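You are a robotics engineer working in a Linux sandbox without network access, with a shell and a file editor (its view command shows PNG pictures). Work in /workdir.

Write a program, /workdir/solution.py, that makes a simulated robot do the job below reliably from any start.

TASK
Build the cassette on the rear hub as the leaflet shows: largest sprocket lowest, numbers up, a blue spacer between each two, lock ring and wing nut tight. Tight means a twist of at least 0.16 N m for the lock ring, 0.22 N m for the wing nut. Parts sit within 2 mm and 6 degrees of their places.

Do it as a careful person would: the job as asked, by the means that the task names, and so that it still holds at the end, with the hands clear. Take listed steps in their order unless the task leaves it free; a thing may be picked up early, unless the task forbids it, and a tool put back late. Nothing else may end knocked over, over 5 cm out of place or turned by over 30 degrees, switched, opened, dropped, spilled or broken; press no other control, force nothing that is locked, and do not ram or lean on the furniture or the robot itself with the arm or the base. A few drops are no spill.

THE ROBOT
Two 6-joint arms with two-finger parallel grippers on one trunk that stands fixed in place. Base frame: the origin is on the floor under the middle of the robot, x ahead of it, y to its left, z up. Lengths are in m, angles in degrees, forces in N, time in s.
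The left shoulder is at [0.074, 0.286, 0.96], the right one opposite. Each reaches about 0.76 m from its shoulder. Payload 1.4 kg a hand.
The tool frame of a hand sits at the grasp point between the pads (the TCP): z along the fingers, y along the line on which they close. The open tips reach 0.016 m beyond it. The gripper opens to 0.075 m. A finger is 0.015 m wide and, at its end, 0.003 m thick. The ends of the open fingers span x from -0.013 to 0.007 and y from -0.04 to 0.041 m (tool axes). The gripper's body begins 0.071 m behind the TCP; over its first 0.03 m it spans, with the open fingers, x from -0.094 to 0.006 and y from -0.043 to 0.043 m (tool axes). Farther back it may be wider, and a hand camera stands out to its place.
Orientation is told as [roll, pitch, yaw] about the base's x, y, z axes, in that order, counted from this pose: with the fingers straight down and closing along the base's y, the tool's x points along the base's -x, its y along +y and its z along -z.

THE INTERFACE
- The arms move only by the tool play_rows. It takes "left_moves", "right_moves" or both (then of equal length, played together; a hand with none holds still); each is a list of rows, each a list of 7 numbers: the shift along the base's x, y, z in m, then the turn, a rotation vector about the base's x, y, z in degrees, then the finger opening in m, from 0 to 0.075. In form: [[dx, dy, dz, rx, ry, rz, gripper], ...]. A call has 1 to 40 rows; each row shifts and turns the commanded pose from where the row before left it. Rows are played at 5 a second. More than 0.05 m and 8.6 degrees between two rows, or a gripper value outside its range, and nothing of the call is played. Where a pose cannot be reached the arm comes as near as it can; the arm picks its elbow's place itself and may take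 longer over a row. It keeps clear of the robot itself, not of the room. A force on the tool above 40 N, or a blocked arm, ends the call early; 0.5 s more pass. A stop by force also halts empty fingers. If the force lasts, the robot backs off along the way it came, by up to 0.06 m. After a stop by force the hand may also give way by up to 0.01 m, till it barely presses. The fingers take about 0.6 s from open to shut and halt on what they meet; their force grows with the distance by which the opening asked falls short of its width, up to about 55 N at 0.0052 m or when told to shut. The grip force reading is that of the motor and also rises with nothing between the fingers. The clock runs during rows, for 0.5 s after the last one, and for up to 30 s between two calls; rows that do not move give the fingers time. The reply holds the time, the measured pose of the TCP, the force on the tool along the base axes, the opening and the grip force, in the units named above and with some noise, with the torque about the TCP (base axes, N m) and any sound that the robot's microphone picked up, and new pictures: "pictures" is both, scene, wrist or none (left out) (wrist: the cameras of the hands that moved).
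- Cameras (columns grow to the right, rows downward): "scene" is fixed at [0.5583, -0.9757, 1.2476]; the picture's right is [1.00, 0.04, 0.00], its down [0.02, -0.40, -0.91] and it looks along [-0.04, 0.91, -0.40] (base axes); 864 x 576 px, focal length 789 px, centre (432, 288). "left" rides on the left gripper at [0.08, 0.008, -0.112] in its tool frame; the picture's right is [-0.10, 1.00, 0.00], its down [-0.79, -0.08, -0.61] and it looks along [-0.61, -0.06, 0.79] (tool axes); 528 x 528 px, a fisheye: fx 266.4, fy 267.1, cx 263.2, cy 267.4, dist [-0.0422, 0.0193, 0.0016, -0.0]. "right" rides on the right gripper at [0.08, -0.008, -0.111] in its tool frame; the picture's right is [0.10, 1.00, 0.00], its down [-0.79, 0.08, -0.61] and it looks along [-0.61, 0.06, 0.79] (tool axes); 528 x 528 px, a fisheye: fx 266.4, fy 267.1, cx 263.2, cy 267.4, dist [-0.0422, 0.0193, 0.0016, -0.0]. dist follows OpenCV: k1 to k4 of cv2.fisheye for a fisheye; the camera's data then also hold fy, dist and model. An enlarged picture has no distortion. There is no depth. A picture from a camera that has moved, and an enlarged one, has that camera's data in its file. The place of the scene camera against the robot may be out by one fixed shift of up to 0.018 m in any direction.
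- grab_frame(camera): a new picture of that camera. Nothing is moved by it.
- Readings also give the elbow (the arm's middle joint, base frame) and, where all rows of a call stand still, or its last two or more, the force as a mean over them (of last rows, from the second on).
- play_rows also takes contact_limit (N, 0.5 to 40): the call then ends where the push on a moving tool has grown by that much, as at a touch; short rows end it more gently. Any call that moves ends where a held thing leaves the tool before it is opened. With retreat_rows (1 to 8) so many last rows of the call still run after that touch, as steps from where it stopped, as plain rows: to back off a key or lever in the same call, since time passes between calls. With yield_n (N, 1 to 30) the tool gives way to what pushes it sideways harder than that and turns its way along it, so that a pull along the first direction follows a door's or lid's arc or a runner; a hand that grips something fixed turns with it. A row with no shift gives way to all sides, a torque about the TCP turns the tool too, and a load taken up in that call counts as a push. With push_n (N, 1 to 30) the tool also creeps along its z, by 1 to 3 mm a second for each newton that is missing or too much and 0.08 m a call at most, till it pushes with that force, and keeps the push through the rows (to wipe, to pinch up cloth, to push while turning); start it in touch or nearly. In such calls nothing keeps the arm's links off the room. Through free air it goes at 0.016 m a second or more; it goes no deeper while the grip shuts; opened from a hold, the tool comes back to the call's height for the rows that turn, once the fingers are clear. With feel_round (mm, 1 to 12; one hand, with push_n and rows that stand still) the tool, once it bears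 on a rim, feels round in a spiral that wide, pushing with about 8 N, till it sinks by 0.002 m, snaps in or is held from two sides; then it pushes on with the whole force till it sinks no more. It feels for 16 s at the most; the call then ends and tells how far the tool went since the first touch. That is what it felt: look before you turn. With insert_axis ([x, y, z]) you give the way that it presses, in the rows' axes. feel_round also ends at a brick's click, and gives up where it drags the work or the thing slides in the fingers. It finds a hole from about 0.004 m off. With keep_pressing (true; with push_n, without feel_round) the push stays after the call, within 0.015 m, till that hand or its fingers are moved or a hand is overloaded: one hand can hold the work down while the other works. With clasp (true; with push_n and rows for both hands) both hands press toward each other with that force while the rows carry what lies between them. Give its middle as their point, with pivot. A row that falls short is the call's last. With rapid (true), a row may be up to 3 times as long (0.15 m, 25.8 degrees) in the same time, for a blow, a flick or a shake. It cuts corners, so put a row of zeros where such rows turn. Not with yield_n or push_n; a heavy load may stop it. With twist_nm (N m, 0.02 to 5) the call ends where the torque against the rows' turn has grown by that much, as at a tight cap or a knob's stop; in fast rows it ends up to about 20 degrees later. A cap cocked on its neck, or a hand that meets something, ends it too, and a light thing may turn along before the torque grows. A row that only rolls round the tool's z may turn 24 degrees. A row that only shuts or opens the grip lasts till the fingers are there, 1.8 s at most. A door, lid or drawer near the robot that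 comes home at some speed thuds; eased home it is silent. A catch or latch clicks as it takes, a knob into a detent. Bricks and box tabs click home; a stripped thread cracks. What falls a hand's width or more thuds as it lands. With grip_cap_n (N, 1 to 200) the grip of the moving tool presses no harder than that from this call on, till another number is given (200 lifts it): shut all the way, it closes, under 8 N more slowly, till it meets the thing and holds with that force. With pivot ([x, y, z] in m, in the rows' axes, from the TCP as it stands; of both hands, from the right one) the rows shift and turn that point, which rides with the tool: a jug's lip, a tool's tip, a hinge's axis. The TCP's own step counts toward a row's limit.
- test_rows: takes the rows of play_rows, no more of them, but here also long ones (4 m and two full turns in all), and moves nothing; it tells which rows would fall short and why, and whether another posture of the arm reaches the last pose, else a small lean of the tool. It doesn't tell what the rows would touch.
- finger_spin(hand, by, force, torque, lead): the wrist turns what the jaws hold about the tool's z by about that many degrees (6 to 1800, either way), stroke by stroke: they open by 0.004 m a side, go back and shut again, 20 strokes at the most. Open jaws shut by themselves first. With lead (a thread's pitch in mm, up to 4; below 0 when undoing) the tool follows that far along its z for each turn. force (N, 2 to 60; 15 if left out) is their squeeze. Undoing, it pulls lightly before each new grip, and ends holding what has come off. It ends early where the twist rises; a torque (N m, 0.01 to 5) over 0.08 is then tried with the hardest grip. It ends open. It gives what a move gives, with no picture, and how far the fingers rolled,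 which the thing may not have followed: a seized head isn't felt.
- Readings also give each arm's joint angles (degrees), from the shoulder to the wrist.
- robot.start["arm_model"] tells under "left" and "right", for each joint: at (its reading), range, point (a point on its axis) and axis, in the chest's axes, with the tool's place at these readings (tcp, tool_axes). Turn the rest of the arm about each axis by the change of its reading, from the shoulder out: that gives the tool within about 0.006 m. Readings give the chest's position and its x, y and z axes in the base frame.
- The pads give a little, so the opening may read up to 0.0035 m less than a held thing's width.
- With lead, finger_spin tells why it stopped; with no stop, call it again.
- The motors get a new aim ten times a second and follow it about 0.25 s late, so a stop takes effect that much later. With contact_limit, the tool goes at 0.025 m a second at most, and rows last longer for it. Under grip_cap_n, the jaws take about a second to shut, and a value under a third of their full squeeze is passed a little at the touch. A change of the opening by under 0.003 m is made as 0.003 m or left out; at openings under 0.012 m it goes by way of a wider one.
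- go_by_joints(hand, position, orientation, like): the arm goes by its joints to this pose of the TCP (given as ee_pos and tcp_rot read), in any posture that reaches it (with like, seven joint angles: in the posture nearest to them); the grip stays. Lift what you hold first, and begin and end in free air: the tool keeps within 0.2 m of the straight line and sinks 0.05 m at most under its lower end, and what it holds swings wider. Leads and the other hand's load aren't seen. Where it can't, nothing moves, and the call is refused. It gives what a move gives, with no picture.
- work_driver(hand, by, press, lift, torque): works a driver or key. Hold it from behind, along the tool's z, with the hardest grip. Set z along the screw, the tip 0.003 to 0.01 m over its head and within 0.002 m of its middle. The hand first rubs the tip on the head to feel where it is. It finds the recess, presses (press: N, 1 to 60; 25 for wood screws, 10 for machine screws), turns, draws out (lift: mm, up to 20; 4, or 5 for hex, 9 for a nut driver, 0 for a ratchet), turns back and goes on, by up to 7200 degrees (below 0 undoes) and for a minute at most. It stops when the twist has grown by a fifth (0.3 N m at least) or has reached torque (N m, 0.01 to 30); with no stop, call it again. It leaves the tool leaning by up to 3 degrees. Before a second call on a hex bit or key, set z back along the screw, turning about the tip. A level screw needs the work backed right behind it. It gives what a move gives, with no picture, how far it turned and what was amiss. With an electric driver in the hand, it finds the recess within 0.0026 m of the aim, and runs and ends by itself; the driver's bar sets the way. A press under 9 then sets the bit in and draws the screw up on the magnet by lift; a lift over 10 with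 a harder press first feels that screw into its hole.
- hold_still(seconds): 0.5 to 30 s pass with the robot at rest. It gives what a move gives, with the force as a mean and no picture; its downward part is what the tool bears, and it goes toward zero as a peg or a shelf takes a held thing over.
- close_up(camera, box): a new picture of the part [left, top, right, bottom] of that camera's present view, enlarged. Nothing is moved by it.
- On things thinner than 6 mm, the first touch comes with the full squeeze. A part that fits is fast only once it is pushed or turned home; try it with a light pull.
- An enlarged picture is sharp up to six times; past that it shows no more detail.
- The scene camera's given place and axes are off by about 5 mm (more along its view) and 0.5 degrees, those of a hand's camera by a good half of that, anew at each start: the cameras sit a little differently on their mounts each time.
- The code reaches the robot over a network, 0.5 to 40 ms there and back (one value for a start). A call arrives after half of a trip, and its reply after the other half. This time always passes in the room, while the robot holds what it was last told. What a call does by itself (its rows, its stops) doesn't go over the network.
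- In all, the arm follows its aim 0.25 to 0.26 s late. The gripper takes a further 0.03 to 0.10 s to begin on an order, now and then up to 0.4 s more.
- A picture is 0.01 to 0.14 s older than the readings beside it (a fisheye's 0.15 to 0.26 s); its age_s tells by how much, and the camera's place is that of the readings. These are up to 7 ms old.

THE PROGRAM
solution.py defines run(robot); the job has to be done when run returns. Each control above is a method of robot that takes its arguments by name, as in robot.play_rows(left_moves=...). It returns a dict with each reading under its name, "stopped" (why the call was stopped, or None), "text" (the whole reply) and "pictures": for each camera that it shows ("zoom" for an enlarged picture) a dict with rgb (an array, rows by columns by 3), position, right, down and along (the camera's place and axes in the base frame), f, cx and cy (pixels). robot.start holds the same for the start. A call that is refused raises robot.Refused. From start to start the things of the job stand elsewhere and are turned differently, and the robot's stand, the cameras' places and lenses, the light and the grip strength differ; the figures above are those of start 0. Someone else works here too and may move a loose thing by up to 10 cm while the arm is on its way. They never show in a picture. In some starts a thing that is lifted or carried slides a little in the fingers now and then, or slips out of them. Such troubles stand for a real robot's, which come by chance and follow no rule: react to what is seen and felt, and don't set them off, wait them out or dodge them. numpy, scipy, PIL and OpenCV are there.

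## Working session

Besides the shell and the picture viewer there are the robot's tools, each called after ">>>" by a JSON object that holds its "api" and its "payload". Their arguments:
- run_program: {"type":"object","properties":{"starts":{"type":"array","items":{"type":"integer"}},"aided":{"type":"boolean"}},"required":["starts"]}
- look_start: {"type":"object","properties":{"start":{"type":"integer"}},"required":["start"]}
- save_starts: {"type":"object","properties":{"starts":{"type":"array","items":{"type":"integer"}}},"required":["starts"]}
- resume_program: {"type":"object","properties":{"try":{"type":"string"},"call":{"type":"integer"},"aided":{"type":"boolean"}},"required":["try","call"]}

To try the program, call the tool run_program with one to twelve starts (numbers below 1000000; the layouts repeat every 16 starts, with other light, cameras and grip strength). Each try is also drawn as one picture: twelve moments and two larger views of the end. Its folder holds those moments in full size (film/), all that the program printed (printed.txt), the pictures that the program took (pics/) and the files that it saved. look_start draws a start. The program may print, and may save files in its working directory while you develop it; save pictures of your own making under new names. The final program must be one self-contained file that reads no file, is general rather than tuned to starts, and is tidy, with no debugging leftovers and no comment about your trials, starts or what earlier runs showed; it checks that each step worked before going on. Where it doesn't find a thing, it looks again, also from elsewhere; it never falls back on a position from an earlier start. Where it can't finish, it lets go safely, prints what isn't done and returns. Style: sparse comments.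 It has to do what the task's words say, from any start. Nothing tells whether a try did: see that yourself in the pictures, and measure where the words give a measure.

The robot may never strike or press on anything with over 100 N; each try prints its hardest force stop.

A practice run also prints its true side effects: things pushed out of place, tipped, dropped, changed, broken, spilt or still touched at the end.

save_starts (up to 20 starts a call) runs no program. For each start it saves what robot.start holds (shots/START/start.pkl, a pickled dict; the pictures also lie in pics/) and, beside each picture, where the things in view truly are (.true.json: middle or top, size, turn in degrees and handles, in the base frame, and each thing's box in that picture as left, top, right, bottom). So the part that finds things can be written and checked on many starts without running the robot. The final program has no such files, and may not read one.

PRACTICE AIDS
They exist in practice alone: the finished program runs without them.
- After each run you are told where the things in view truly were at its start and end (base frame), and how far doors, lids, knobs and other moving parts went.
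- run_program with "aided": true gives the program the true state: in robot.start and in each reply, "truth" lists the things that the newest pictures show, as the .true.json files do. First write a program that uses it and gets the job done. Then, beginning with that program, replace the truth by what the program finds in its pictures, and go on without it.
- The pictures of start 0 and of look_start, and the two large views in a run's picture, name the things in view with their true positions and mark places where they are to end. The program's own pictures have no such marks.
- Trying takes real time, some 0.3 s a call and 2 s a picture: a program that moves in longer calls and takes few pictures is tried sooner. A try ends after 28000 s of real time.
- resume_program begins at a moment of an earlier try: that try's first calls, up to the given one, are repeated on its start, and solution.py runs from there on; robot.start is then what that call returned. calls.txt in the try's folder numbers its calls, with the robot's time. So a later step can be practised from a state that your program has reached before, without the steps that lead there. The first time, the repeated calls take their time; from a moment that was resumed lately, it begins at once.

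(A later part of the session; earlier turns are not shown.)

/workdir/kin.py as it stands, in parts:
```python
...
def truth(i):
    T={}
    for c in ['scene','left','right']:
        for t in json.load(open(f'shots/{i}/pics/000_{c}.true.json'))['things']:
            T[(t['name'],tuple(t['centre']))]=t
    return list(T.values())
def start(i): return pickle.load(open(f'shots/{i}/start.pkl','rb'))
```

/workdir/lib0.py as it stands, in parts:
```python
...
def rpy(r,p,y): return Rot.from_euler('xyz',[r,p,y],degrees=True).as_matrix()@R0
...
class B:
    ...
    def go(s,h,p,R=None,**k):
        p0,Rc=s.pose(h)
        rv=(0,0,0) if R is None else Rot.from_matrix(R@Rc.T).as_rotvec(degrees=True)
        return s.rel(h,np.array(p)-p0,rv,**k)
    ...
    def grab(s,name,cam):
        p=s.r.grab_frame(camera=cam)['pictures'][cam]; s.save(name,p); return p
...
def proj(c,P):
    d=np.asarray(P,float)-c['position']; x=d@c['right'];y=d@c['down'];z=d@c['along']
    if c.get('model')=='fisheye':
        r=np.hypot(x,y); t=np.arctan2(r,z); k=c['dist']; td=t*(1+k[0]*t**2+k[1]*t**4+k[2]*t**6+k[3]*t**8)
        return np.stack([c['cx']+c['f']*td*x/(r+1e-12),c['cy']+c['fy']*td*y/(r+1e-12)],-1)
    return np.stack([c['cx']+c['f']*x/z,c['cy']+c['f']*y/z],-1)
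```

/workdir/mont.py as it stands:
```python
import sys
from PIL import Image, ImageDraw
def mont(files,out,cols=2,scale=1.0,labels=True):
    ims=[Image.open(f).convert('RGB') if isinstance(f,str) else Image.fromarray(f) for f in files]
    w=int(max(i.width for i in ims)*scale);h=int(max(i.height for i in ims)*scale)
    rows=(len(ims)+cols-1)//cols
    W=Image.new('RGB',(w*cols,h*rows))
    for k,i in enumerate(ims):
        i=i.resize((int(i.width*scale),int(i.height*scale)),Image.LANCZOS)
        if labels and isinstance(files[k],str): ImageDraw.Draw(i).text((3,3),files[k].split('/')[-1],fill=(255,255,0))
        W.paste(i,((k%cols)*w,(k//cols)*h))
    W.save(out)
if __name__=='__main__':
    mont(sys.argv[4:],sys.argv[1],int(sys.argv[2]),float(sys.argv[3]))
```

>>> {"api": "run_program", "payload": {"starts": [7], "aided": true}}

```text
start 7: the program ran to its end; ended at 84 s after 91 calls; force stops 0; side effects: cs hub is still touched; picture: runs/005_start7/film.png
truly, at the start (base frame, m): rear hub middle [0.39, 0.15, 0.829], turned -90.0 degrees; spoke guard middle [0.429, 0.489, 0.762], turned -99.0 degrees; thirty-two tooth sprocket middle [0.406, 0.331, 0.762], turned -99.0 degrees; spacer middle [0.424, -0.062, 0.764], turned -92.0 degrees; twenty-eight tooth sprocket middle [0.272, 0.517, 0.762], turned -99.0 degrees; spacer middle [0.421, -0.142, 0.764], turned -92.0 degrees; twenty-four tooth sprocket middle [0.241, 0.355, 0.762], turned -99.0 degrees; spacer middle [0.327, 0.026, 0.764], turned -92.0 degrees; twenty-one tooth sprocket middle [0.509, 0.009, 0.762], turned -92.0 degrees; spacer middle [0.349, -0.045, 0.764], turned -92.0 degrees; eighteen tooth sprocket middle [0.506, -0.221, 0.762], turned -92.0 degrees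; spacer middle [0.355, -0.115, 0.764], turned -92.0 degrees; sixteen tooth sprocket middle [0.512, -0.109, 0.762], turned -92.0 degrees; spacer middle [0.34, -0.184, 0.764], turned -92.0 degrees; fourteen tooth sprocket middle [0.403, 0.022, 0.762], turned -92.0 degrees; spacer middle [0.278, -0.027, 0.764], turned -92.0 degrees
truly, at the end (base frame, m): rear hub middle [0.387, 0.153, 0.83], turned -95.0 degrees; spoke guard middle [0.429, 0.489, 0.762], turned -99.0 degrees; thirty-two tooth sprocket middle [0.406, 0.331, 0.762], turned -99.0 degrees; spacer middle [0.424, -0.062, 0.764], turned -92.0 degrees; twenty-eight tooth sprocket middle [0.272, 0.517, 0.762], turned -99.0 degrees; spacer middle [0.421, -0.142, 0.764], turned -92.0 degrees; twenty-four tooth sprocket middle [0.241, 0.355, 0.762], turned -99.0 degrees; spacer middle [0.327, 0.026, 0.764], turned -92.0 degrees; twenty-one tooth sprocket middle [0.509, 0.009, 0.762], turned -92.0 degrees; spacer middle [0.349, -0.045, 0.764], turned -92.0 degrees; eighteen tooth sprocket middle [0.506, -0.221, 0.762], turned -92.0 degrees; spacer middle [0.355, -0.115, 0.764], turned -92.0 degrees; sixteen tooth sprocket middle [0.512, -0.109, 0.762], turned -92.0 degrees; spacer middle [0.34, -0.184, 0.764], turned -92.0 degrees; fourteen tooth sprocket middle [0.403, 0.022, 0.762], turned -92.0 degrees; spacer middle [0.278, -0.027, 0.764], turned -92.0 degrees
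, 86.5, 61.1, 91.2, 8.1] None
tw+ t 68.0 left [0.3897, 0.1496, 0.8784] [1.2, -0.7, -10.1] F [1.4, -1.8, 1.4] T [0.34, -0.17, -0.59] w 0.0348 54.2 q [23.5, 31.9, 0.0, 86.7, 61.0, 91.3, 13.4] None
tw- t 69.5 left [0.3893, 0.1497, 0.8785] [1.2, -0.5, -10.5] F [-3.1, -0.9, -0.9] T [0.29, -0.17, 0.03] w 0.0348 54.0 q [23.6, 32.0, 0.0, 86.6, 61.2, 91.3, 13.1] None
tw- t 70.6 left [0.3898, 0.1496, 0.8785] [1.0, -0.3, -12.3] F [-2.4, -1.9, -1.0] T [0.85, 0.05, 0.41] w 0.0348 53.6 q [23.6, 32.3, 0.0, 86.1, 61.5, 91.1, 11.4] None
tw- t 71.7 left [0.3896, 0.1499, 0.8787] [0.7, -0.3, -18.0] F [-1.0, -1.8, -1.2] T [0.53, -0.03, 0.31] w 0.0345 53.9 q [24.1, 32.3, 0.0, 86.1, 61.4, 90.8, 6.1] None
tw- t 72.8 left [0.3887, 0.1504, 0.8788] [0.9, -0.1, -21.7] F [2.4, -2.0, 1.1] T [0.6, -0.08, 0.53] w 0.0342 53.7 q [24.5, 32.3, 0.0, 86.2, 61.5, 90.9, 2.8] None
tw- t 73.9 left [0.3866, 0.152, 0.8789] [0.9, 0.7, -26.9] F [-1.2, -1.0, -0.4] T [0.56, -0.33, 0.45] w 0.0345 53.6 q [25.0, 32.4, 0.0, 86.1, 62.1, 90.9, -1.9] None
tw- t 75.1 left [0.3869, 0.1522, 0.8791] [1.0, 0.8, -30.9] F [2.0, -4.2, -0.5] T [0.76, -0.37, 0.59] w 0.0345 54.2 q [25.5, 32.4, 0.0, 86.2, 62.1, 91.1, -5.5] None
tw- t 76.2 left [0.3875, 0.1528, 0.879] [1.1, 0.8, -36.5] F [2.4, -3.8, 0.4] T [0.68, -0.24, 0.5] w 0.0348 53.9 q [26.1, 32.2, 0.0, 86.3, 62.0, 91.2, -10.4] None
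tw- t 77.3 left [0.3893, 0.1514, 0.8795] [1.1, 0.4, -42.8] F [0.4, -2.8, 0.1] T [0.59, -0.3, 0.29] w 0.0345 54.5 q [26.8, 32.0, 0.0, 86.7, 61.5, 91.2, -16.1] None
lift t 78.7 left [0.3889, 0.1517, 0.8798] [1.0, 0.5, -43.1] F [-0.4, -2.8, -1.2] T [0.62, -0.3, 0.26] w 0.0345 53.8 q [26.7, 31.9, 0.0, 86.7, 61.6, 91.1, -16.4] None
lift t 79.9 left [0.388, 0.1525, 0.88] [0.9, 0.8, -43.7] F [-3.9, -0.2, -8.3] T [0.58, -0.41, 0.17] w 0.0345 53.9 q [26.8, 31.9, 0.0, 86.6, 62.0, 91.1, -16.9] None
lift t 81.0 left [0.3881, 0.153, 0.8805] [0.7, 1.3, -44.5] F [-7.1, 1.4, -9.5] T [0.61, -0.44, 0.11] w 0.0345 53.7 q [26.8, 32.4, 0.0, 85.9, 62.8, 91.0, -17.7] None
lift t 82.1 left [0.3882, 0.153, 0.8808] [0.7, 1.3, -44.5] F [-4.6, 0.4, -12.2] T [0.48, -0.38, 0.09] w 0.0345 54.0 q [26.8, 32.3, 0.0, 85.9, 62.8, 91.0, -17.7] None
lift t 83.2 left [0.388, 0.1535, 0.8813] [0.6, 1.4, -44.9] F [-8.4, 2.2, -16.3] T [0.42, -0.22, 0.09] w 0.0345 54.0 q [26.7, 32.3, 0.0, 85.8, 63.0, 91.0, -18.2] None
lift t 84.3 left [0.3896, 0.1533, 0.8823] [0.3, 1.8, -45.1] F [-5.5, 1.9, -16.9] T [0.43, -0.26, 0.07] w 0.0342 54.3 q [26.6, 33.1, 0.0, 84.5, 64.1, 90.9, -18.5] None
```

```bash
cd /workdir; R=runs/005_start7; head -22 $R/printed.txt; python3 mont.py pics/a.png 3 0.7 $R/s[0-4].png $R/hubtopz.png
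```

```text
 t 1.8 left [0.3882, 0.1501, 0.9688] [-0.2, 0.2, -25.0] F [-6.7, 2.7, -4.2] T [0.03, -0.06, 0.06] w 0.0751 0.0 q [24.5, 30.6, 0.0, 68.2, 81.4, 89.8, -0.5] None
[0.001 0.    0.   ] [[2.1, -0.5, -0.4], [0.7, 0.3, -0.2], [1.5, -0.8, 0.5], [1.4, 0.0, 0.9], [0.2, -0.1, -0.2], [1.4, 0.2, -0.4], [0.9, 0.0, -0.3]]
[-0.001  0.     0.   ] [[0.0, -0.2, 0.1], [-1.1, 0.2, -0.7], [-1.3, -0.6, -1.2], [-1.2, 1.5, -0.5], [-1.0, -0.1, 0.0], [-0.1, 0.1, 0.0], [-0.8, 0.0, 0.1]]
[0.    0.001 0.   ] [[-1.1, 0.1, -0.1], [0.1, 1.3, 0.2], [-0.5, 0.3, -0.6], [0.3, 0.6, 0.1], [0.4, 1.2, -0.8], [-0.9, 0.8, 0.3], [0.2, 0.8, 0.1]]
[ 0.    -0.001  0.   ] [[-0.2, -0.2, -0.1], [-0.1, -0.3, 0.1], [0.4, -0.5, 0.6], [-0.3, -0.8, 0.0], [0.0, 0.0, 0.0], [1.4, -1.4, 1.9], [0.9, -1.5, 0.8]]
[0.    0.    0.001] [[-0.5, 0.4, -0.1], [-0.7, 0.4, 0.5], [0.0, 0.0, 0.0], [-0.3, -1.0, 1.3], [0.7, -0.2, 2.6], [-0.6, 0.2, 0.9], [0.1, 0.6, 1.7]]
[ 0.     0.    -0.001] [[0.1, -0.3, -0.4], [0.2, -0.3, -1.3], [0.0, 0.0, 0.0], [-0.6, -0.3, -2.1], [-0.1, 0.3, -1.2], [0.1, 0.2, -1.2], [-0.3, 0.4, -1.4]]
[0.004 0.    0.   ] [[4.4, -1.3, 0.5], [3.5, -0.5, -0.6], [4.0, -0.2, 0.3]]
[-0.004  0.     0.   ] [[-2.4, 0.7, -2.7], [-4.6, 0.6, 0.2], [-3.3, 1.2, 0.4]]
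[0.    0.004 0.   ] [[-0.3, 1.6, 0.7], [-0.6, 3.3, -1.0], [-1.0, 4.6, 0.3]]
[ 0.    -0.004  0.   ] [[-0.5, -1.9, 0.4], [1.8, -3.3, 2.7], [-1.2, -4.1, -1.4]]
[0.    0.    0.004] [[0.6, -0.9, 3.8], [0.0, -0.6, 4.8], [-0.6, 0.7, 3.5]]
[ 0.     0.    -0.004] [[0.5, -0.2, -2.8], [0.4, -0.1, -4.2], [-1.3, 0.3, -6.7]]
 t 58.3 left [0.4322, 0.149, 0.9686] [-0.1, -0.5, -12.1] F [-11.1, 4.0, -4.6] T [-0.01, -0.07, 0.0] w 0.0751 0.1 q [21.1, 41.9, 0.0, 49.8, 87.8, 89.9, 8.9] None
 t 59.8 left [0.3916, 0.15, 0.9454] [0.2, 0.2, -23.9] F [9.1, -4.3, 2.9] T [0.01, 0.1, 0.0] w 0.0751 0.0 q [24.3, 31.1, 0.0, 72.8, 76.3, 90.2, 0.5] None
 t 61.0 left [0.3897, 0.1493, 0.8804] [0.1, -0.3, -25.2] F [7.4, -2.8, 0.9] T [0.01, 0.08, 0.1] w 0.0751 0.1 q [24.7, 32.2, 0.0, 85.8, 61.7, 90.1, -0.6] None
grip t 63.2 left [0.389, 0.1495, 0.879] [0.1, -0.2, -25.2] F [1.4, -1.0, 0.1] T [0.27, -0.11, -0.01] w 0.0345 54.3 q [24.7, 32.3, 0.0, 86.1, 61.5, 90.1, -0.5] None
tw+ t 64.6 left [0.3898, 0.1507, 0.879] [0.6, -0.2, -22.6] F [-2.0, 0.1, -0.4] T [0.29, -0.3, -0.24] w 0.0345 54.2 q [24.4, 32.3, 0.0, 86.1, 61.4, 90.6, 1.8] None
tw+ t 65.8 left [0.3901, 0.1503, 0.8789] [1.0, -0.4, -20.4] F [-2.1, -2.2, -0.2] T [0.37, -0.47, -0.71] w 0.0342 53.9 q [24.4, 32.3, 0.0, 86.1, 61.3, 91.0, 4.0] None
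tw+ t 66.9 left [0.3895, 0.1503, 0.8788] [1.2, -0.5, -15.9] F [-1.5, -2.1, 0.4] T [0.51, -0.35, -0.8] w 0.0345 53.9 q [24.0, 32.0, 0.0, 86.5, 61.1, 91.2, 8.1] None
tw+ t 68.0 left [0.3897, 0.1496, 0.8784] [1.2, -0.7, -10.1] F [1.4, -1.8, 1.4] T [0.34, -0.17, -0.59] w 0.0348 54.2 q [23.5, 31.9, 0.0, 86.7, 61.0, 91.3, 13.4] None
tw- t 69.5 left [0.3893, 0.1497, 0.8785] [1.2, -0.5, -10.5] F [-3.1, -0.9, -0.9] T [0.29, -0.17, 0.03] w 0.0348 54.0 q [23.6, 32.0, 0.0, 86.6, 61.2, 91.3, 13.1] None
```

View /workdir/pics/a.png

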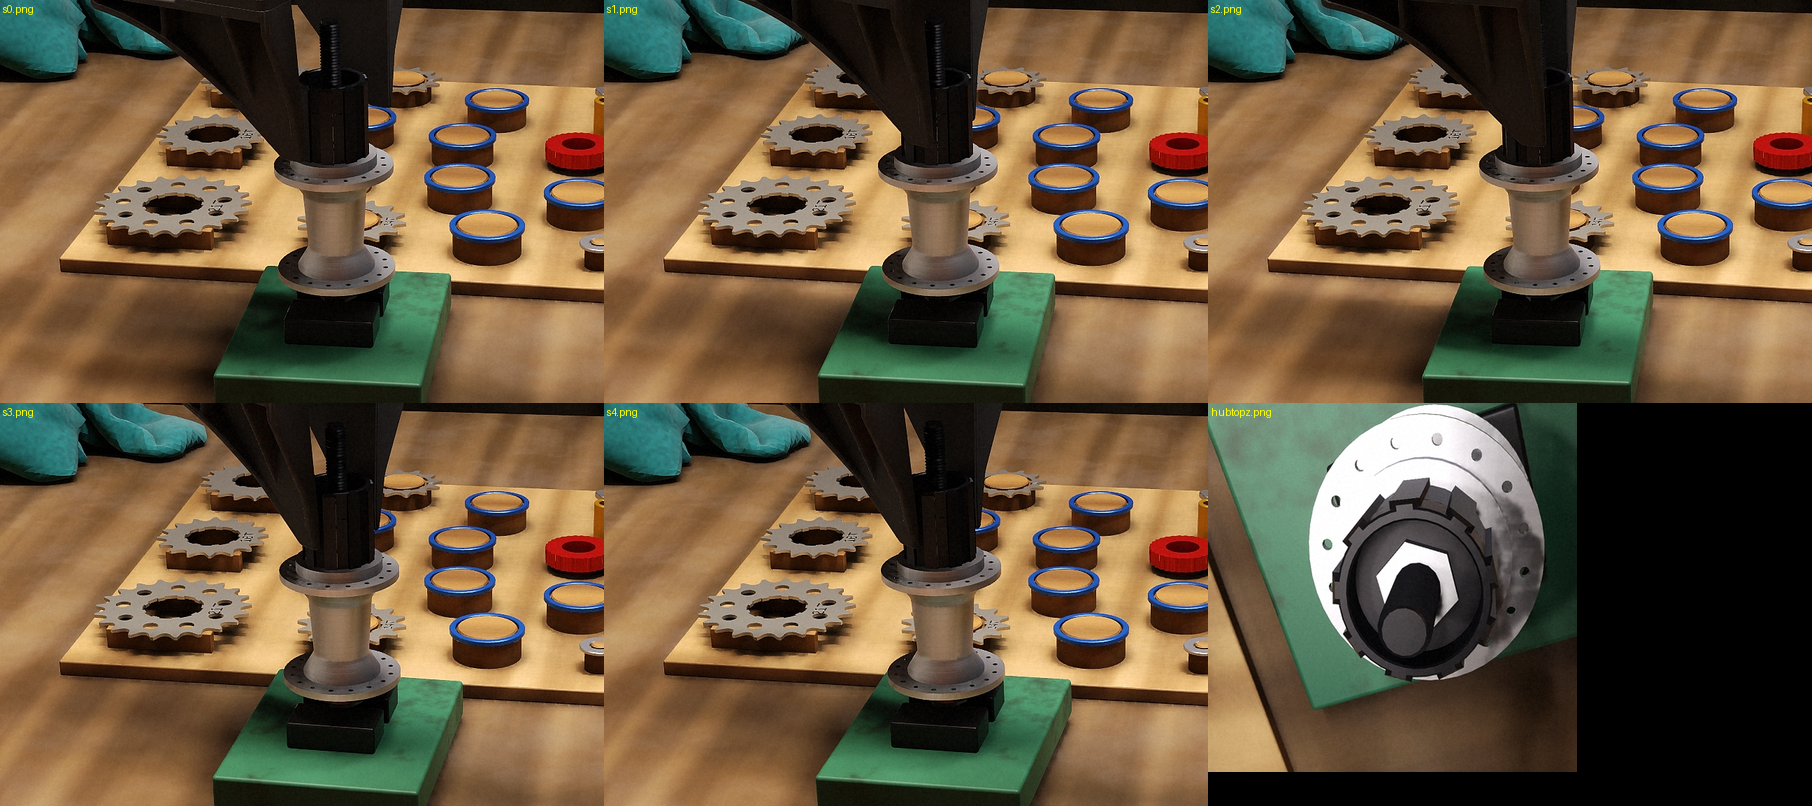

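```bash
cd /workdir; cat > vis0.py <<'E'
import numpy as np, pickle, cv2
from PIL import Image
from lib0 import proj
def load(n):
    c=pickle.load(open(n+'.pkl','rb')); c['rgb']=np.array(Image.open(n+'.png').convert('RGB')); return c
def ray(c,u):
    u=np.asarray(u,float)
    x=(u[...,0]-c['cx'])/c['f']; y=(u[...,1]-c['cy'])/c.get('fy',c['f'])
    if c.get('model')=='fisheye':
        td=np.hypot(x,y); t=td.copy(); k=c['dist']
        for _ in range(8): t=td/(1+k[0]*t**2+k[1]*t**4+k[2]*t**6+k[3]*t**8)
        s=np.sin(t)/(td+1e-12); x,y,z=x*s,y*s,np.cos(t)
    else: z=np.ones_like(x)
    d=x[...,None]*c['right']+y[...,None]*c['down']+z[...,None]*c['along']
    return d/np.linalg.norm(d,axis=-1,keepdims=True)
def onz(c,u,z):
    d=ray(c,u); return c['position']+d*((z-c['position'][2])/d[...,2])[...,None]
def rect(c,P,half,res):
    n=int(half/res); g=np.arange(-n,n+1)*res
    X,Y=np.meshgrid(g,-g); W=np.stack([X+P[0],Y+P[1],np.full_like(X,P[2])],-1)
    u=proj(c,W).astype(np.float32)
    return cv2.remap(c['rgb'],u[...,0],u[...,1],cv2.INTER_CUBIC)
def gam(im,g=0.5): return (255*(im/255.)**g).astype(np.uint8)
E
python3 -c "
from vis0 import *
from mont import mont
c=load('runs/004_start2/s24z'); P=onz(c,[288,280],0.763); print(P)
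a=rect(c,P,0.022,0.00005)
c=load('runs/005_start7/hubtopz'); P=onz(c,[290,268],0.893); print(P)
b=gam(rect(c,P,0.022,0.00005))
for im in (a,b):
    for r in (15,16,17,18): cv2.circle(im,(440,440),r*20,(255,0,0),1)
mont([a,b],'pics/a.png')
"

```

```text
[0.41832303 0.37330826 0.763     ]
[0.38644237 0.15410968 0.893     ]
```

View /workdir/pics/a.png

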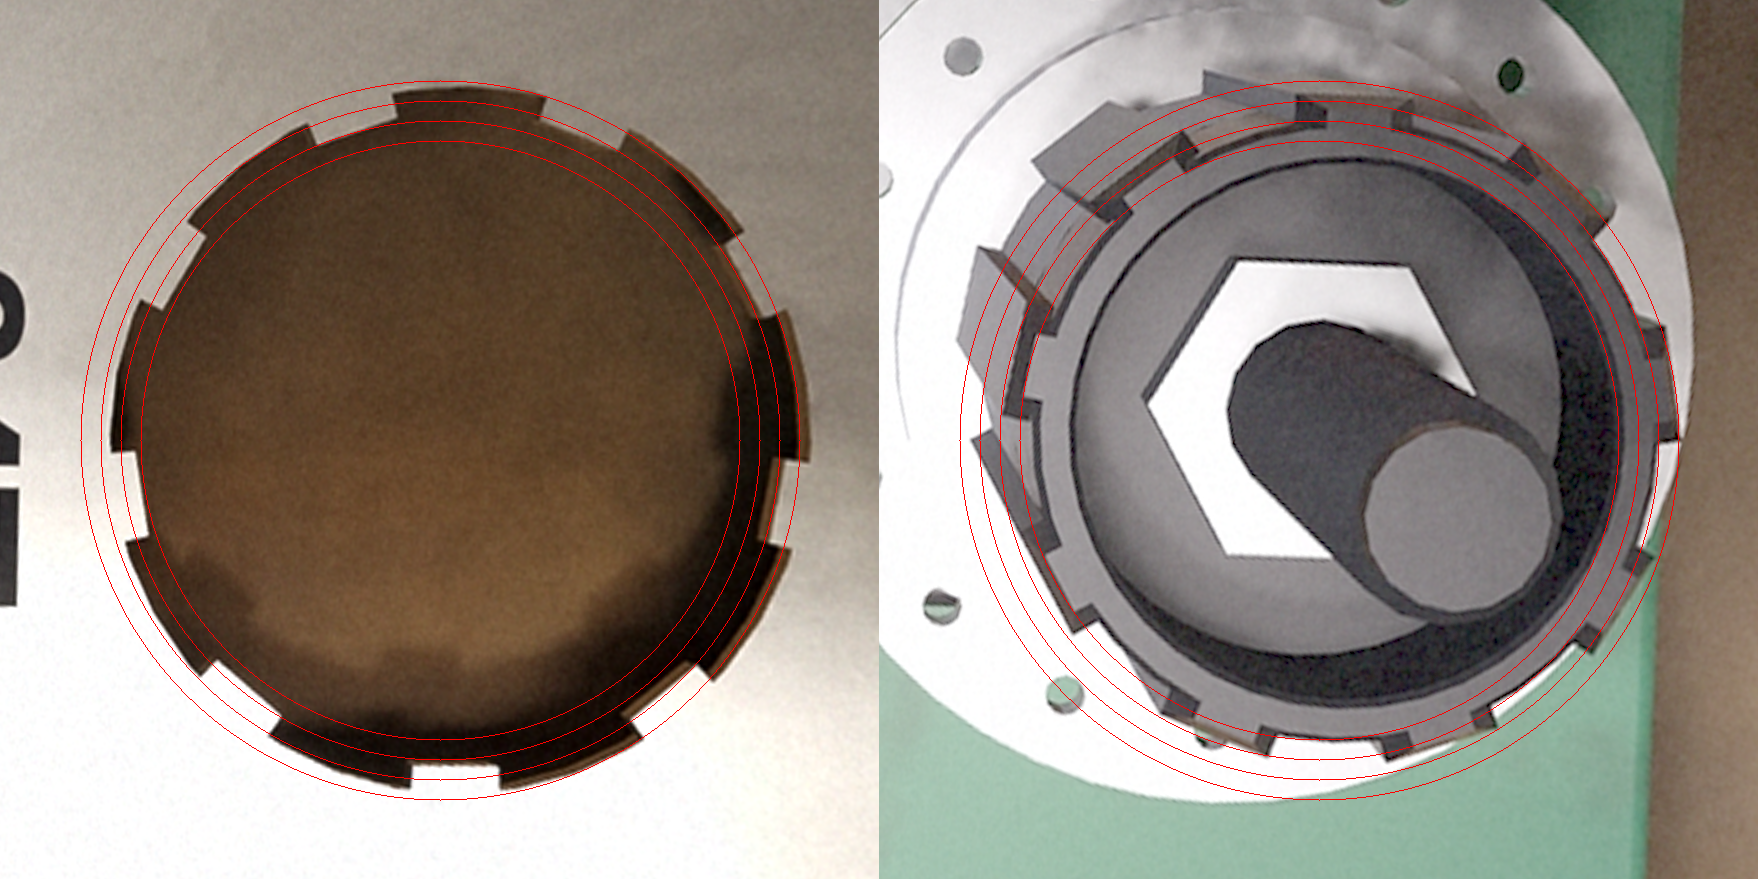

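```bash
cd /workdir
cat lib0.py > solution.py; cat >> solution.py <<'E'
def Rz(a): return Rot.from_euler('z',a,degrees=True).as_matrix()
def run(robot):
    b=B(robot)
    T={}
    for t in robot.start['truth']: T.setdefault(t['name'],[]).append(np.array(t['centre']))
    print({k:len(v) for k,v in T.items()})
    hub=T['rear hub'][0]
    rng=np.random.default_rng(1)
    b.go('left',[0.3,0.45,1.0],rpy(0,0,0))
    for h,sy in (('right',-0.3),('left',0.3)):
        c=hub+([-0.06,-0.22,0] if h=='right' else [0,0.25,0])
        S=np.array([0.06,sy,0])
        for i in range(14):
            p=c+[rng.uniform(-0.08,0.08),rng.uniform(-0.1,0.1),0]; p[2]=rng.uniform(0.85,0.95)
            if h=='left' and i>=9: p[1]=hub[1]-rng.uniform(0.1,0.2); p[0]=hub[0]-0.05; p[2]=0.97
            r=np.hypot(*(p-S)[:2]); az=np.degrees(np.arctan2(*(p-S)[1::-1]))
            th=max(0,(r-0.38)*220)+rng.uniform(0,12)
            R=Rz(az)@rpy(0,-th,0)@Rz(rng.uniform(-40,40))
            if h=='left' and i==9: b.go(h,[0.35,0.3,1.02],rpy(0,-20,0))
            b.go(h,p,R,still=2)
            b.grab(f'{h}{i:02d}',h)
        b.go(h,[0.25,1.5*sy,1.0],rpy(0,0,0))
E
```

```text
(no output)
```

>>> {"api": "run_program", "payload": {"starts": [4,8,9], "aided": true}}

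```text
start 4: the program ran to its end; ended at 79 s after 60 calls; force stops 0; side effects: none; picture: runs/006_start4/film.png
truly, at the start (base frame, m): rear hub middle [0.44, 0.15, 0.829], turned -90.0 degrees; spoke guard middle [0.491, 0.475, 0.762], turned -92.0 degrees; thirty-two tooth sprocket middle [0.487, 0.315, 0.762], turned -92.0 degrees; spacer middle [0.435, -0.061, 0.764], turned -90.0 degrees; twenty-eight tooth sprocket middle [0.332, 0.484, 0.762], turned -92.0 degrees; spacer middle [0.435, -0.141, 0.764], turned -90.0 degrees; twenty-four tooth sprocket middle [0.321, 0.319, 0.762], turned -92.0 degrees; spacer middle [0.335, 0.024, 0.764], turned -90.0 degrees; twenty-one tooth sprocket middle [0.518, 0.013, 0.762], turned -90.0 degrees; spacer middle [0.36, -0.046, 0.764], turned -90.0 degrees; eighteen tooth sprocket middle [0.522, -0.217, 0.762], turned -90.0 degrees; spacer middle [0.368, -0.116, 0.764], turned -90.0 degrees; sixteen tooth sprocket middle [0.525, -0.105, 0.762], turned -90.0 degrees; spacer middle [0.355, -0.186, 0.764], turned -90.0 degrees; fourteen tooth sprocket middle [0.412, 0.023, 0.762], turned -90.0 degrees; spacer middle [0.288, -0.031, 0.764], turned -90.0 degrees
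truly, at the end (base frame, m): rear hub middle [0.44, 0.15, 0.829], turned -90.0 degrees; spoke guard middle [0.491, 0.475, 0.762], turned -92.0 degrees; thirty-two tooth sprocket middle [0.487, 0.315, 0.762], turned -92.0 degrees; spacer middle [0.435, -0.061, 0.764], turned -90.0 degrees; twenty-eight tooth sprocket middle [0.332, 0.484, 0.762], turned -92.0 degrees; spacer middle [0.435, -0.141, 0.764], turned -90.0 degrees; twenty-four tooth sprocket middle [0.321, 0.319, 0.762], turned -92.0 degrees; spacer middle [0.335, 0.024, 0.764], turned -90.0 degrees; twenty-one tooth sprocket middle [0.518, 0.013, 0.762], turned -90.0 degrees; spacer middle [0.36, -0.046, 0.764], turned -90.0 degrees; eighteen tooth sprocket middle [0.522, -0.217, 0.762], turned -90.0 degrees; spacer middle [0.368, -0.116, 0.764], turned -90.0 degrees; sixteen tooth sprocket middle [0.525, -0.105, 0.762], turned -90.0 degrees; spacer middle [0.355, -0.186, 0.764], turned -90.0 degrees; fourteen tooth sprocket middle [0.412, 0.023, 0.762], turned -90.0 degrees; spacer middle [0.288, -0.031, 0.764], turned -90.0 degrees
{'rear hub': 1, 'spoke guard': 1, 'thirty-two tooth sprocket': 1, 'spacer': 7, 'twenty-eight tooth sprocket': 1, 'twenty-four tooth sprocket': 1, 'twenty-one tooth sprocket': 1, 'eighteen tooth sprocket': 1, 'sixteen tooth sprocket': 1, 'fourteen tooth sprocket': 1}

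start 8: the program ran to its end; ended at 78 s after 60 calls; force stops 0; side effects: none; picture: runs/006_start8/film.png
truly, at the start (base frame, m): rear hub middle [0.44, 0.15, 0.829], turned -90.0 degrees; spoke guard middle [0.501, 0.504, 0.762], turned -86.0 degrees; thirty-two tooth sprocket middle [0.514, 0.345, 0.762], turned -86.0 degrees; spacer middle [0.428, -0.067, 0.764], turned -89.0 degrees; twenty-eight tooth sprocket middle [0.342, 0.497, 0.762], turned -86.0 degrees; spacer middle [0.429, -0.147, 0.764], turned -89.0 degrees; twenty-four tooth sprocket middle [0.348, 0.332, 0.762], turned -86.0 degrees; spacer middle [0.327, 0.017, 0.764], turned -89.0 degrees; twenty-one tooth sprocket middle [0.51, 0.008, 0.762], turned -89.0 degrees; spacer middle [0.353, -0.053, 0.764], turned -89.0 degrees; eighteen tooth sprocket middle [0.516, -0.222, 0.762], turned -89.0 degrees; spacer middle [0.361, -0.122, 0.764], turned -89.0 degrees; sixteen tooth sprocket middle [0.518, -0.11, 0.762], turned -89.0 degrees; spacer middle [0.349, -0.193, 0.764], turned -89.0 degrees; fourteen tooth sprocket middle [0.404, 0.017, 0.762], turned -89.0 degrees; spacer middle [0.28, -0.038, 0.764], turned -89.0 degrees
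truly, at the end (base frame, m): rear hub middle [0.44, 0.15, 0.829], turned -90.0 degrees; spoke guard middle [0.501, 0.504, 0.762], turned -86.0 degrees; thirty-two tooth sprocket middle [0.514, 0.345, 0.762], turned -86.0 degrees; spacer middle [0.428, -0.067, 0.764], turned -89.0 degrees; twenty-eight tooth sprocket middle [0.342, 0.497, 0.762], turned -86.0 degrees; spacer middle [0.429, -0.147, 0.764], turned -89.0 degrees; twenty-four tooth sprocket middle [0.348, 0.332, 0.762], turned -86.0 degrees; spacer middle [0.327, 0.017, 0.764], turned -89.0 degrees; twenty-one tooth sprocket middle [0.51, 0.008, 0.762], turned -89.0 degrees; spacer middle [0.353, -0.053, 0.764], turned -89.0 degrees; eighteen tooth sprocket middle [0.516, -0.222, 0.762], turned -89.0 degrees; spacer middle [0.361, -0.122, 0.764], turned -89.0 degrees; sixteen tooth sprocket middle [0.518, -0.11, 0.762], turned -89.0 degrees; spacer middle [0.349, -0.193, 0.764], turned -89.0 degrees; fourteen tooth sprocket middle [0.404, 0.017, 0.762], turned -89.0 degrees; spacer middle [0.28, -0.038, 0.764], turned -89.0 degrees
{'rear hub': 1, 'spoke guard': 1, 'thirty-two tooth sprocket': 1, 'spacer': 7, 'twenty-eight tooth sprocket': 1, 'twenty-four tooth sprocket': 1, 'twenty-one tooth sprocket': 1, 'eighteen tooth sprocket': 1, 'sixteen tooth sprocket': 1, 'fourteen tooth sprocket': 1}

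start 9: the program ran to its end; ended at 82 s after 60 calls; force stops 0; side effects: none; picture: runs/006_start9/film.png
truly, at the start (base frame, m): rear hub middle [0.49, 0.1, 0.829], turned -90.0 degrees; spoke guard middle [0.562, 0.437, 0.762], turned -96.0 degrees; thirty-two tooth sprocket middle [0.547, 0.278, 0.762], turned -96.0 degrees; spacer middle [0.499, -0.112, 0.764], turned -87.0 degrees; twenty-eight tooth sprocket middle [0.405, 0.458, 0.762], turned -96.0 degrees; spacer middle [0.503, -0.192, 0.764], turned -87.0 degrees; twenty-four tooth sprocket middle [0.381, 0.294, 0.762], turned -96.0 degrees; spacer middle [0.395, -0.032, 0.764], turned -87.0 degrees; twenty-one tooth sprocket middle [0.579, -0.034, 0.762], turned -87.0 degrees; spacer middle [0.423, -0.101, 0.764], turned -87.0 degrees; eighteen tooth sprocket middle [0.593, -0.264, 0.762], turned -87.0 degrees; spacer middle [0.435, -0.17, 0.764], turned -87.0 degrees; sixteen tooth sprocket middle [0.591, -0.152, 0.762], turned -87.0 degrees; spacer middle [0.425, -0.241, 0.764], turned -87.0 degrees; fourteen tooth sprocket middle [0.472, -0.03, 0.762], turned -87.0 degrees; spacer middle [0.351, -0.089, 0.764], turned -87.0 degrees
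truly, at the end (base frame, m): rear hub middle [0.49, 0.1, 0.829], turned -90.0 degrees; spoke guard middle [0.562, 0.437, 0.762], turned -96.0 degrees; thirty-two tooth sprocket middle [0.547, 0.278, 0.762], turned -96.0 degrees; spacer middle [0.499, -0.112, 0.764], turned -87.0 degrees; twenty-eight tooth sprocket middle [0.405, 0.458, 0.762], turned -96.0 degrees; spacer middle [0.503, -0.192, 0.764], turned -87.0 degrees; twenty-four tooth sprocket middle [0.381, 0.294, 0.762], turned -96.0 degrees; spacer middle [0.395, -0.032, 0.764], turned -87.0 degrees; twenty-one tooth sprocket middle [0.579, -0.034, 0.762], turned -87.0 degrees; spacer middle [0.423, -0.101, 0.764], turned -87.0 degrees; eighteen tooth sprocket middle [0.593, -0.264, 0.762], turned -87.0 degrees; spacer middle [0.435, -0.17, 0.764], turned -87.0 degrees; sixteen tooth sprocket middle [0.591, -0.152, 0.762], turned -87.0 degrees; spacer middle [0.425, -0.241, 0.764], turned -87.0 degrees; fourteen tooth sprocket middle [0.472, -0.03, 0.762], turned -87.0 degrees; spacer middle [0.351, -0.089, 0.764], turned -87.0 degrees
{'rear hub': 1, 'spoke guard': 1, 'thirty-two tooth sprocket': 1, 'spacer': 7, 'twenty-eight tooth sprocket': 1, 'twenty-four tooth sprocket': 1, 'twenty-one tooth sprocket': 1, 'eighteen tooth sprocket': 1, 'sixteen tooth sprocket': 1, 'fourteen tooth sprocket': 1}
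```

```bash
cd /workdir; ls -lt --time-style=full-iso runs | head -5; R=$(ls -d runs/*_start4|tail -1); python3 mont.py pics/a.png 4 0.8 $R/right0[0-3].png $R/left0[0-1].png $R/left1[0-1].png
```

```text
total 28
drwxr-xr-x 4 agent agent 4096 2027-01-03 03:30:03.626130184 +0000 006_start9
drwxr-xr-x 4 agent agent 4096 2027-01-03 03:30:03.046130209 +0000 006_start4
drwxr-xr-x 4 agent agent 4096 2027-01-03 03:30:02.026130252 +0000 006_start8
drwxr-xr-x 4 agent agent 4096 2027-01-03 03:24:56.694143297 +0000 005_start7
```

View /workdir/pics/a.png

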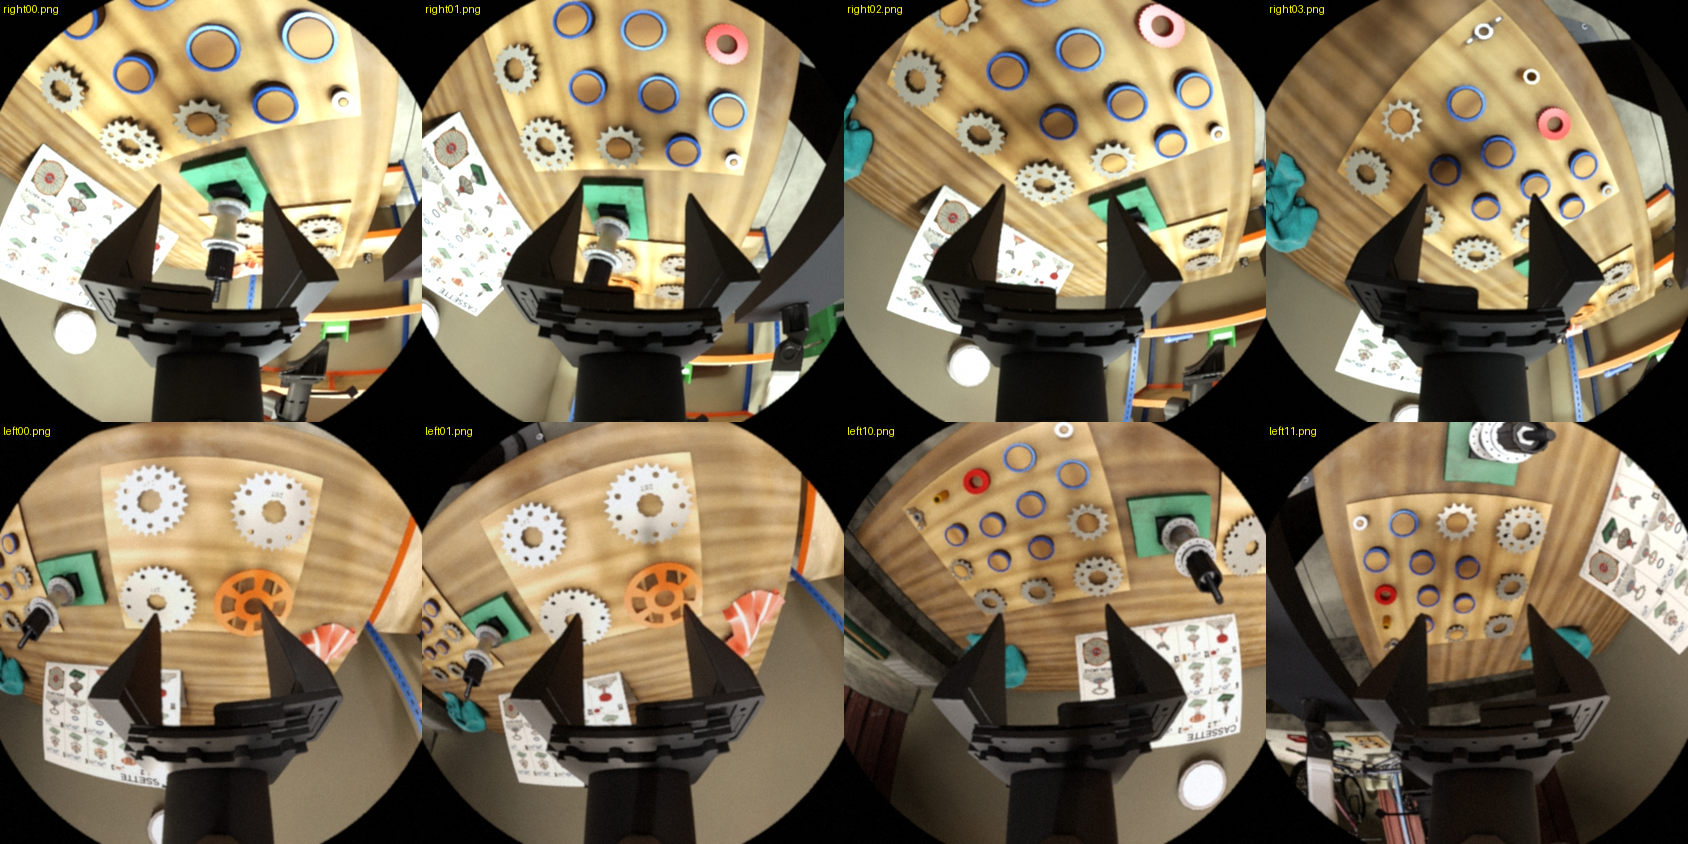

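```bash
cd /workdir; cat > cal0.py <<'E'
from vis0 import *
from kin import *
from scipy.optimize import least_squares
import glob,sys
np.set_printoptions(precision=2,suppress=True,linewidth=170)
NT={'thirty-two':32,'twenty-eight':28,'twenty-four':24,'twenty-one':21,'eighteen':18,'sixteen':16,'fourteen':14}
def moved(c,x):
    R=Rot.from_rotvec(x[3:]).as_matrix(); d=dict(c); d['position']=c['position']+x[:3]
    for k in('right','down','along'): d[k]=R@c[k]
    return d
def centres(c,T):
    out=[]
    for t in T:
        P=np.array(t['centre']); P[2]=t['foot_top_z'][1]
        if t['name']=='rear hub': continue
        u=proj(c,P)
        if not(25<u[0]<503 and 25<u[1]<235) or np.hypot(*(u-265))>265: continue
        if np.linalg.norm(P-c['position'])>0.42: continue
        R=t['size'][1]/2; res=0.0005
        im=rect(c,P,R+0.024,res).astype(np.float32)+8
        r,g,b=im[...,0],im[...,1],im[...,2]
        n=int((R+0.004)/res); g_=np.arange(-n,n+1)*res; rr=np.hypot(*np.meshgrid(g_,g_))
        if t['name']=='spacer': f=np.clip((b-r)/(b+r),-0.2,0.3); tp=((rr>0.0176)&(rr<0.0205))
        elif t['name']=='spoke guard': continue
        else: f=np.clip((b-r)/(b+r),-0.25,-0.03); tp=((rr>0.017)&(rr<R-0.003))
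        m=cv2.matchTemplate(f,cv2.GaussianBlur(tp.astype(np.float32),(0,0),1.5),cv2.TM_CCOEFF_NORMED)
        _,s,_,(i,j)=cv2.minMaxLoc(m); h=m.shape[0]//2
        if s<0.5 or not(0<i<2*h and 0<j<2*h): continue
        di=(m[j,i+1]-m[j,i-1])/(2*(2*s-m[j,i+1]-m[j,i-1])); dj=(m[j+1,i]-m[j-1,i])/(2*(2*s-m[j+1,i]-m[j-1,i]))
        out.append((P,proj(c,P+[(i+di-h)*res,-(j+dj-h)*res,0])))
    return out
if __name__=='__main__':
  for st in (4,8,9):
    T=truth(st)
    for f in sorted(glob.glob(f'runs/006_start{st}/[lr]*.pkl')):
        c=load(f[:-4]); x=np.zeros(6); h='left' if 'left' in f else 'right'
        for it in range(3):
            o=centres(moved(c,x),T)
            if len(o)<4: break
            P=np.array([a for a,b in o]);U=np.array([b for a,b in o])
            r=least_squares(lambda x:np.r_[(proj(moved(c,x),P)-U).ravel(),x[:3]*30,x[3:]*8],x,loss='soft_l1'); x=r.x
        if len(o)>=4: print(st,f[-11:-4],len(o),'dp',x[:3]*1000,'dr',np.degrees(x[3:]),'rms %.2f'%np.sqrt(np.mean(r.fun[:-6]**2)),np.delete(c['read'][h+'_joint angles'],2))
E
python3 cal0.py
```

```text
4 /left05 4 dp [1.61 8.68 5.21] dr [-0.38 -0.33 -1.92] rms 0.34 [ -1.5  28.1  84.5  62.8  90.2 -15.6]
4 /left09 10 dp [3.96 3.09 5.72] dr [ 1.15 -0.87 -1.72] rms 0.32 [44.6 29.9 69.  57.9 90.5 -5.5]
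4 /left10 10 dp [0.76 1.24 5.51] dr [ 1.51 -0.63 -1.98] rms 0.33 [39.  30.5 68.5 63.  89.  27.7]
4 /left11 9 dp [6.32 3.16 4.48] dr [ 0.31 -0.4  -1.9 ] rms 0.31 [ 43.8  27.   73.8  61.2  91.1 -33.7]
4 /left12 10 dp [4.34 3.43 5.75] dr [ 1.15 -0.87 -1.78] rms 0.32 [ 44.8  24.3  78.7  49.9  90.6 -14.5]
4 /left13 8 dp [3.45 3.5  4.98] dr [ 0.46 -0.57 -2.19] rms 0.30 [39.8 34.  61.1 72.4 90.5 -0.5]
4 right00 7 dp [-3.54 -3.41 -1.36] dr [ 0.81  1.11 -2.28] rms 0.47 [ 46.8  28.2  97.3  26.5  91.3 -13.1]
4 right01 8 dp [-4.66 -6.11 -1.67] dr [ 0.64  0.34 -2.75] rms 0.38 [ 47.3  29.1  88.9  45.7  90.8 -34.4]
4 right02 10 dp [-4.78 -2.13 -1.72] dr [ 0.91  0.37 -2.42] rms 0.41 [ 35.3  28.1  92.   39.2  90.8 -14.6]
4 right03 6 dp [-6.82 -3.92 -3.19] dr [ 0.8  -0.84 -2.74] rms 0.29 [ 28.9  26.6  91.6  59.1  90.1 -16.4]
4 right04 9 dp [-2.26 -0.49 -0.25] dr [ 0.96  0.18 -2.4 ] rms 0.38 [23.6 23.5 95.  44.6 88.9 32.9]
4 right05 7 dp [-2.99  0.06 -0.22] dr [ 0.56 -0.08 -2.93] rms 0.31 [30.  32.2 85.2 49.2 89.1 34.2]
4 right06 8 dp [-4.56 -0.32 -1.24] dr [ 0.59 -0.27 -2.89] rms 0.17 [24.4 22.  93.5 55.6 90.1  8.4]
4 right07 8 dp [-6.45 -0.81 -1.83] dr [ 0.65 -0.26 -2.75] rms 0.42 [ 23.1  28.3  85.8  53.6  90.8 -31.6]
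4 right08 9 dp [-2.05 -2.67  0.66] dr [ 0.83  0.82 -2.59] rms 0.41 [38.3 32.2 79.5 48.2 88.9 24.1]
4 right09 8 dp [-4.88  0.02 -0.34] dr [ 0.29 -0.36 -2.89] rms 0.27 [33.6 32.6 74.5 67.5 89.8 23.6]
4 right10 8 dp [-3.61 -4.63 -1.88] dr [ 0.89  0.82 -2.57] rms 0.51 [ 41.8  29.5  95.   30.2  91.5 -22.4]
4 right11 9 dp [-3.19 -6.15  0.53] dr [ 0.57  0.54 -2.64] rms 0.32 [50.4 24.4 83.9 58.3 90.2 -2.4]
4 right12 8 dp [-2.67 -0.08 -0.81] dr [ 0.6  -0.24 -2.78] rms 0.19 [ 21.5  10.9 106.6  53.8  89.6  23.4]
4 right13 8 dp [-1.87 -0.5  -0.32] dr [ 0.52 -0.12 -2.9 ] rms 0.24 [ 26.5  13.3 104.   53.   88.9  32.6]
8 /left09 10 dp [ 7.2  -2.53  1.06] dr [-0.44 -0.41 -3.  ] rms 0.35 [44.4 30.1 68.3 58.7 90.5 -5.6]
8 /left10 10 dp [ 5.24 -0.68  1.92] dr [-0.24 -0.41 -3.15] rms 0.40 [38.9 30.3 69.1 62.6 89.  27.7]
8 /left11 9 dp [ 6.68 -3.79 -1.68] dr [-1.06 -0.07 -3.06] rms 0.36 [ 43.9  27.3  73.3  61.2  90.8 -33.7]
8 /left12 10 dp [ 7.85 -2.96  1.52] dr [-0.17 -0.44 -3.34] rms 0.35 [ 44.8  24.4  78.5  50.1  91.  -14. ]
8 /left13 10 dp [ 7.09 -1.78  0.16] dr [-0.91 -0.07 -3.21] rms 0.34 [39.7 34.2 60.6 72.6 90.2 -0.6]
8 right00 6 dp [ 7.2  -5.49 -2.75] dr [0.24 0.84 1.37] rms 0.98 [ 46.5  28.   97.4  26.4  91.1 -13.2]
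8 right01 7 dp [ 7.37 -4.54 -4.2 ] dr [0.49 1.26 1.36] rms 0.58 [ 47.4  28.8  89.7  45.1  90.7 -34.4]
8 right02 9 dp [ 5.46 -2.98 -3.28] dr [0.21 0.73 1.42] rms 0.63 [ 35.4  28.6  91.3  39.6  91.  -14.4]
8 right03 6 dp [ 4.05 -3.9  -4.21] dr [0.95 0.59 1.05] rms 0.49 [ 28.9  26.6  91.8  59.   90.2 -16.6]
8 right04 9 dp [ 2.66 -6.44 -2.85] dr [0.37 0.41 1.42] rms 0.59 [23.2 23.1 95.  44.8 88.4 32.8]
8 right05 7 dp [ 1.56 -6.55 -2.59] dr [ 0.11 -0.18  0.75] rms 0.57 [30.1 32.7 85.  49.2 89.3 34.1]
8 right06 9 dp [ 3.33 -5.64 -3.18] dr [0.8  0.36 1.1 ] rms 0.44 [24.7 21.6 94.  55.2 90.   8.7]
8 right07 8 dp [ 5.43 -0.71 -3.56] dr [0.57 0.93 1.31] rms 0.53 [ 23.   28.   86.1  53.8  90.8 -31.5]
8 right08 9 dp [ 5.25 -8.24 -2.2 ] dr [0.29 0.48 1.14] rms 0.55 [38.3 32.4 79.  48.5 89.2 24.3]
8 right09 9 dp [ 3.41 -6.77 -1.77] dr [0.66 0.56 0.99] rms 0.44 [33.7 32.9 74.3 67.5 89.9 23.3]
8 right10 7 dp [ 8.76 -5.12 -3.8 ] dr [0.3  1.15 1.47] rms 0.55 [ 41.7  29.9  94.3  30.9  91.6 -22.4]
8 right11 9 dp [ 6.65 -6.54 -1.57] dr [0.2  0.91 1.16] rms 0.49 [50.3 24.  85.1 57.3 90.3 -2.4]
8 right12 8 dp [ 1.48 -4.18 -1.64] dr [0.13 0.11 0.91] rms 0.32 [ 21.6  10.7 106.4  53.9  89.2  23.5]
8 right13 8 dp [ 2.21 -5.55 -1.85] dr [0.13 0.14 0.59] rms 0.37 [ 26.6  13.  104.4  52.7  89.3  32.8]
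9 right00 7 dp [-3.2  -7.15 -2.13] dr [ 1.22  1.98 -1.07] rms 0.43 [ 37.   28.8  97.7  24.6  90.4 -13.9]
9 right01 9 dp [-3.67 -9.03 -2.07] dr [ 0.95  1.98 -1.36] rms 0.41 [ 38.4  29.   88.7  43.9  91.2 -34.1]
9 right02 10 dp [-3.56 -3.52 -1.95] dr [ 1.6   1.64 -0.92] rms 0.38 [ 26.6  28.3  91.9  35.   91.  -14.5]
9 right03 5 dp [-3.68  2.99  2.69] dr [ 0.16  1.05 -2.24] rms 0.17 [ 18.4  32.4  82.9  61.5  90.  -16.4]
9 right04 9 dp [ 0.18 -1.8   1.98] dr [ 1.66  1.05 -1.15] rms 0.36 [14.6 24.9 94.7 38.  88.1 33. ]
9 right05 8 dp [-0.28 -1.87  2.77] dr [ 1.13  0.92 -1.53] rms 0.37 [21.3 32.7 84.9 44.9 88.9 34.3]
9 right06 8 dp [-1.44  1.04  1.52] dr [ 1.17  0.92 -1.73] rms 0.22 [14.8 26.4 87.7 55.6 90.   8.5]
9 right07 9 dp [-4.99 -2.2  -4.28] dr [ 2.1   1.13 -1.24] rms 0.38 [ 14.4  29.6  84.4  45.7  91.1 -32.3]
9 right08 9 dp [-0.8  -4.65  3.59] dr [ 1.24  1.58 -1.33] rms 0.35 [29.7 31.9 80.3 45.7 88.8 24.4]
9 right09 8 dp [-1.39  0.97  2.64] dr [ 0.65  0.88 -1.86] rms 0.26 [23.5 33.2 73.7 63.8 89.  23.1]
9 right10 8 dp [-3.43 -6.51 -2.95] dr [ 1.24  1.97 -1.13] rms 0.48 [ 33.2  30.1  94.8  27.   91.9 -22.1]
9 right11 9 dp [-2.59 -5.99  1.94] dr [ 0.53  1.74 -1.67] rms 0.31 [40.1 24.2 85.1 57.2 90.3 -2.3]
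9 right12 8 dp [0.44 1.24 2.42] dr [ 1.07  0.68 -1.8 ] rms 0.22 [10.9 17.1 97.6 55.8 89.5 24. ]
9 right13 7 dp [ 2.   -0.16  2.78] dr [ 0.81  0.89 -2.03] rms 0.27 [15.9 19.2 97.1 54.8 89.3 33. ]
```

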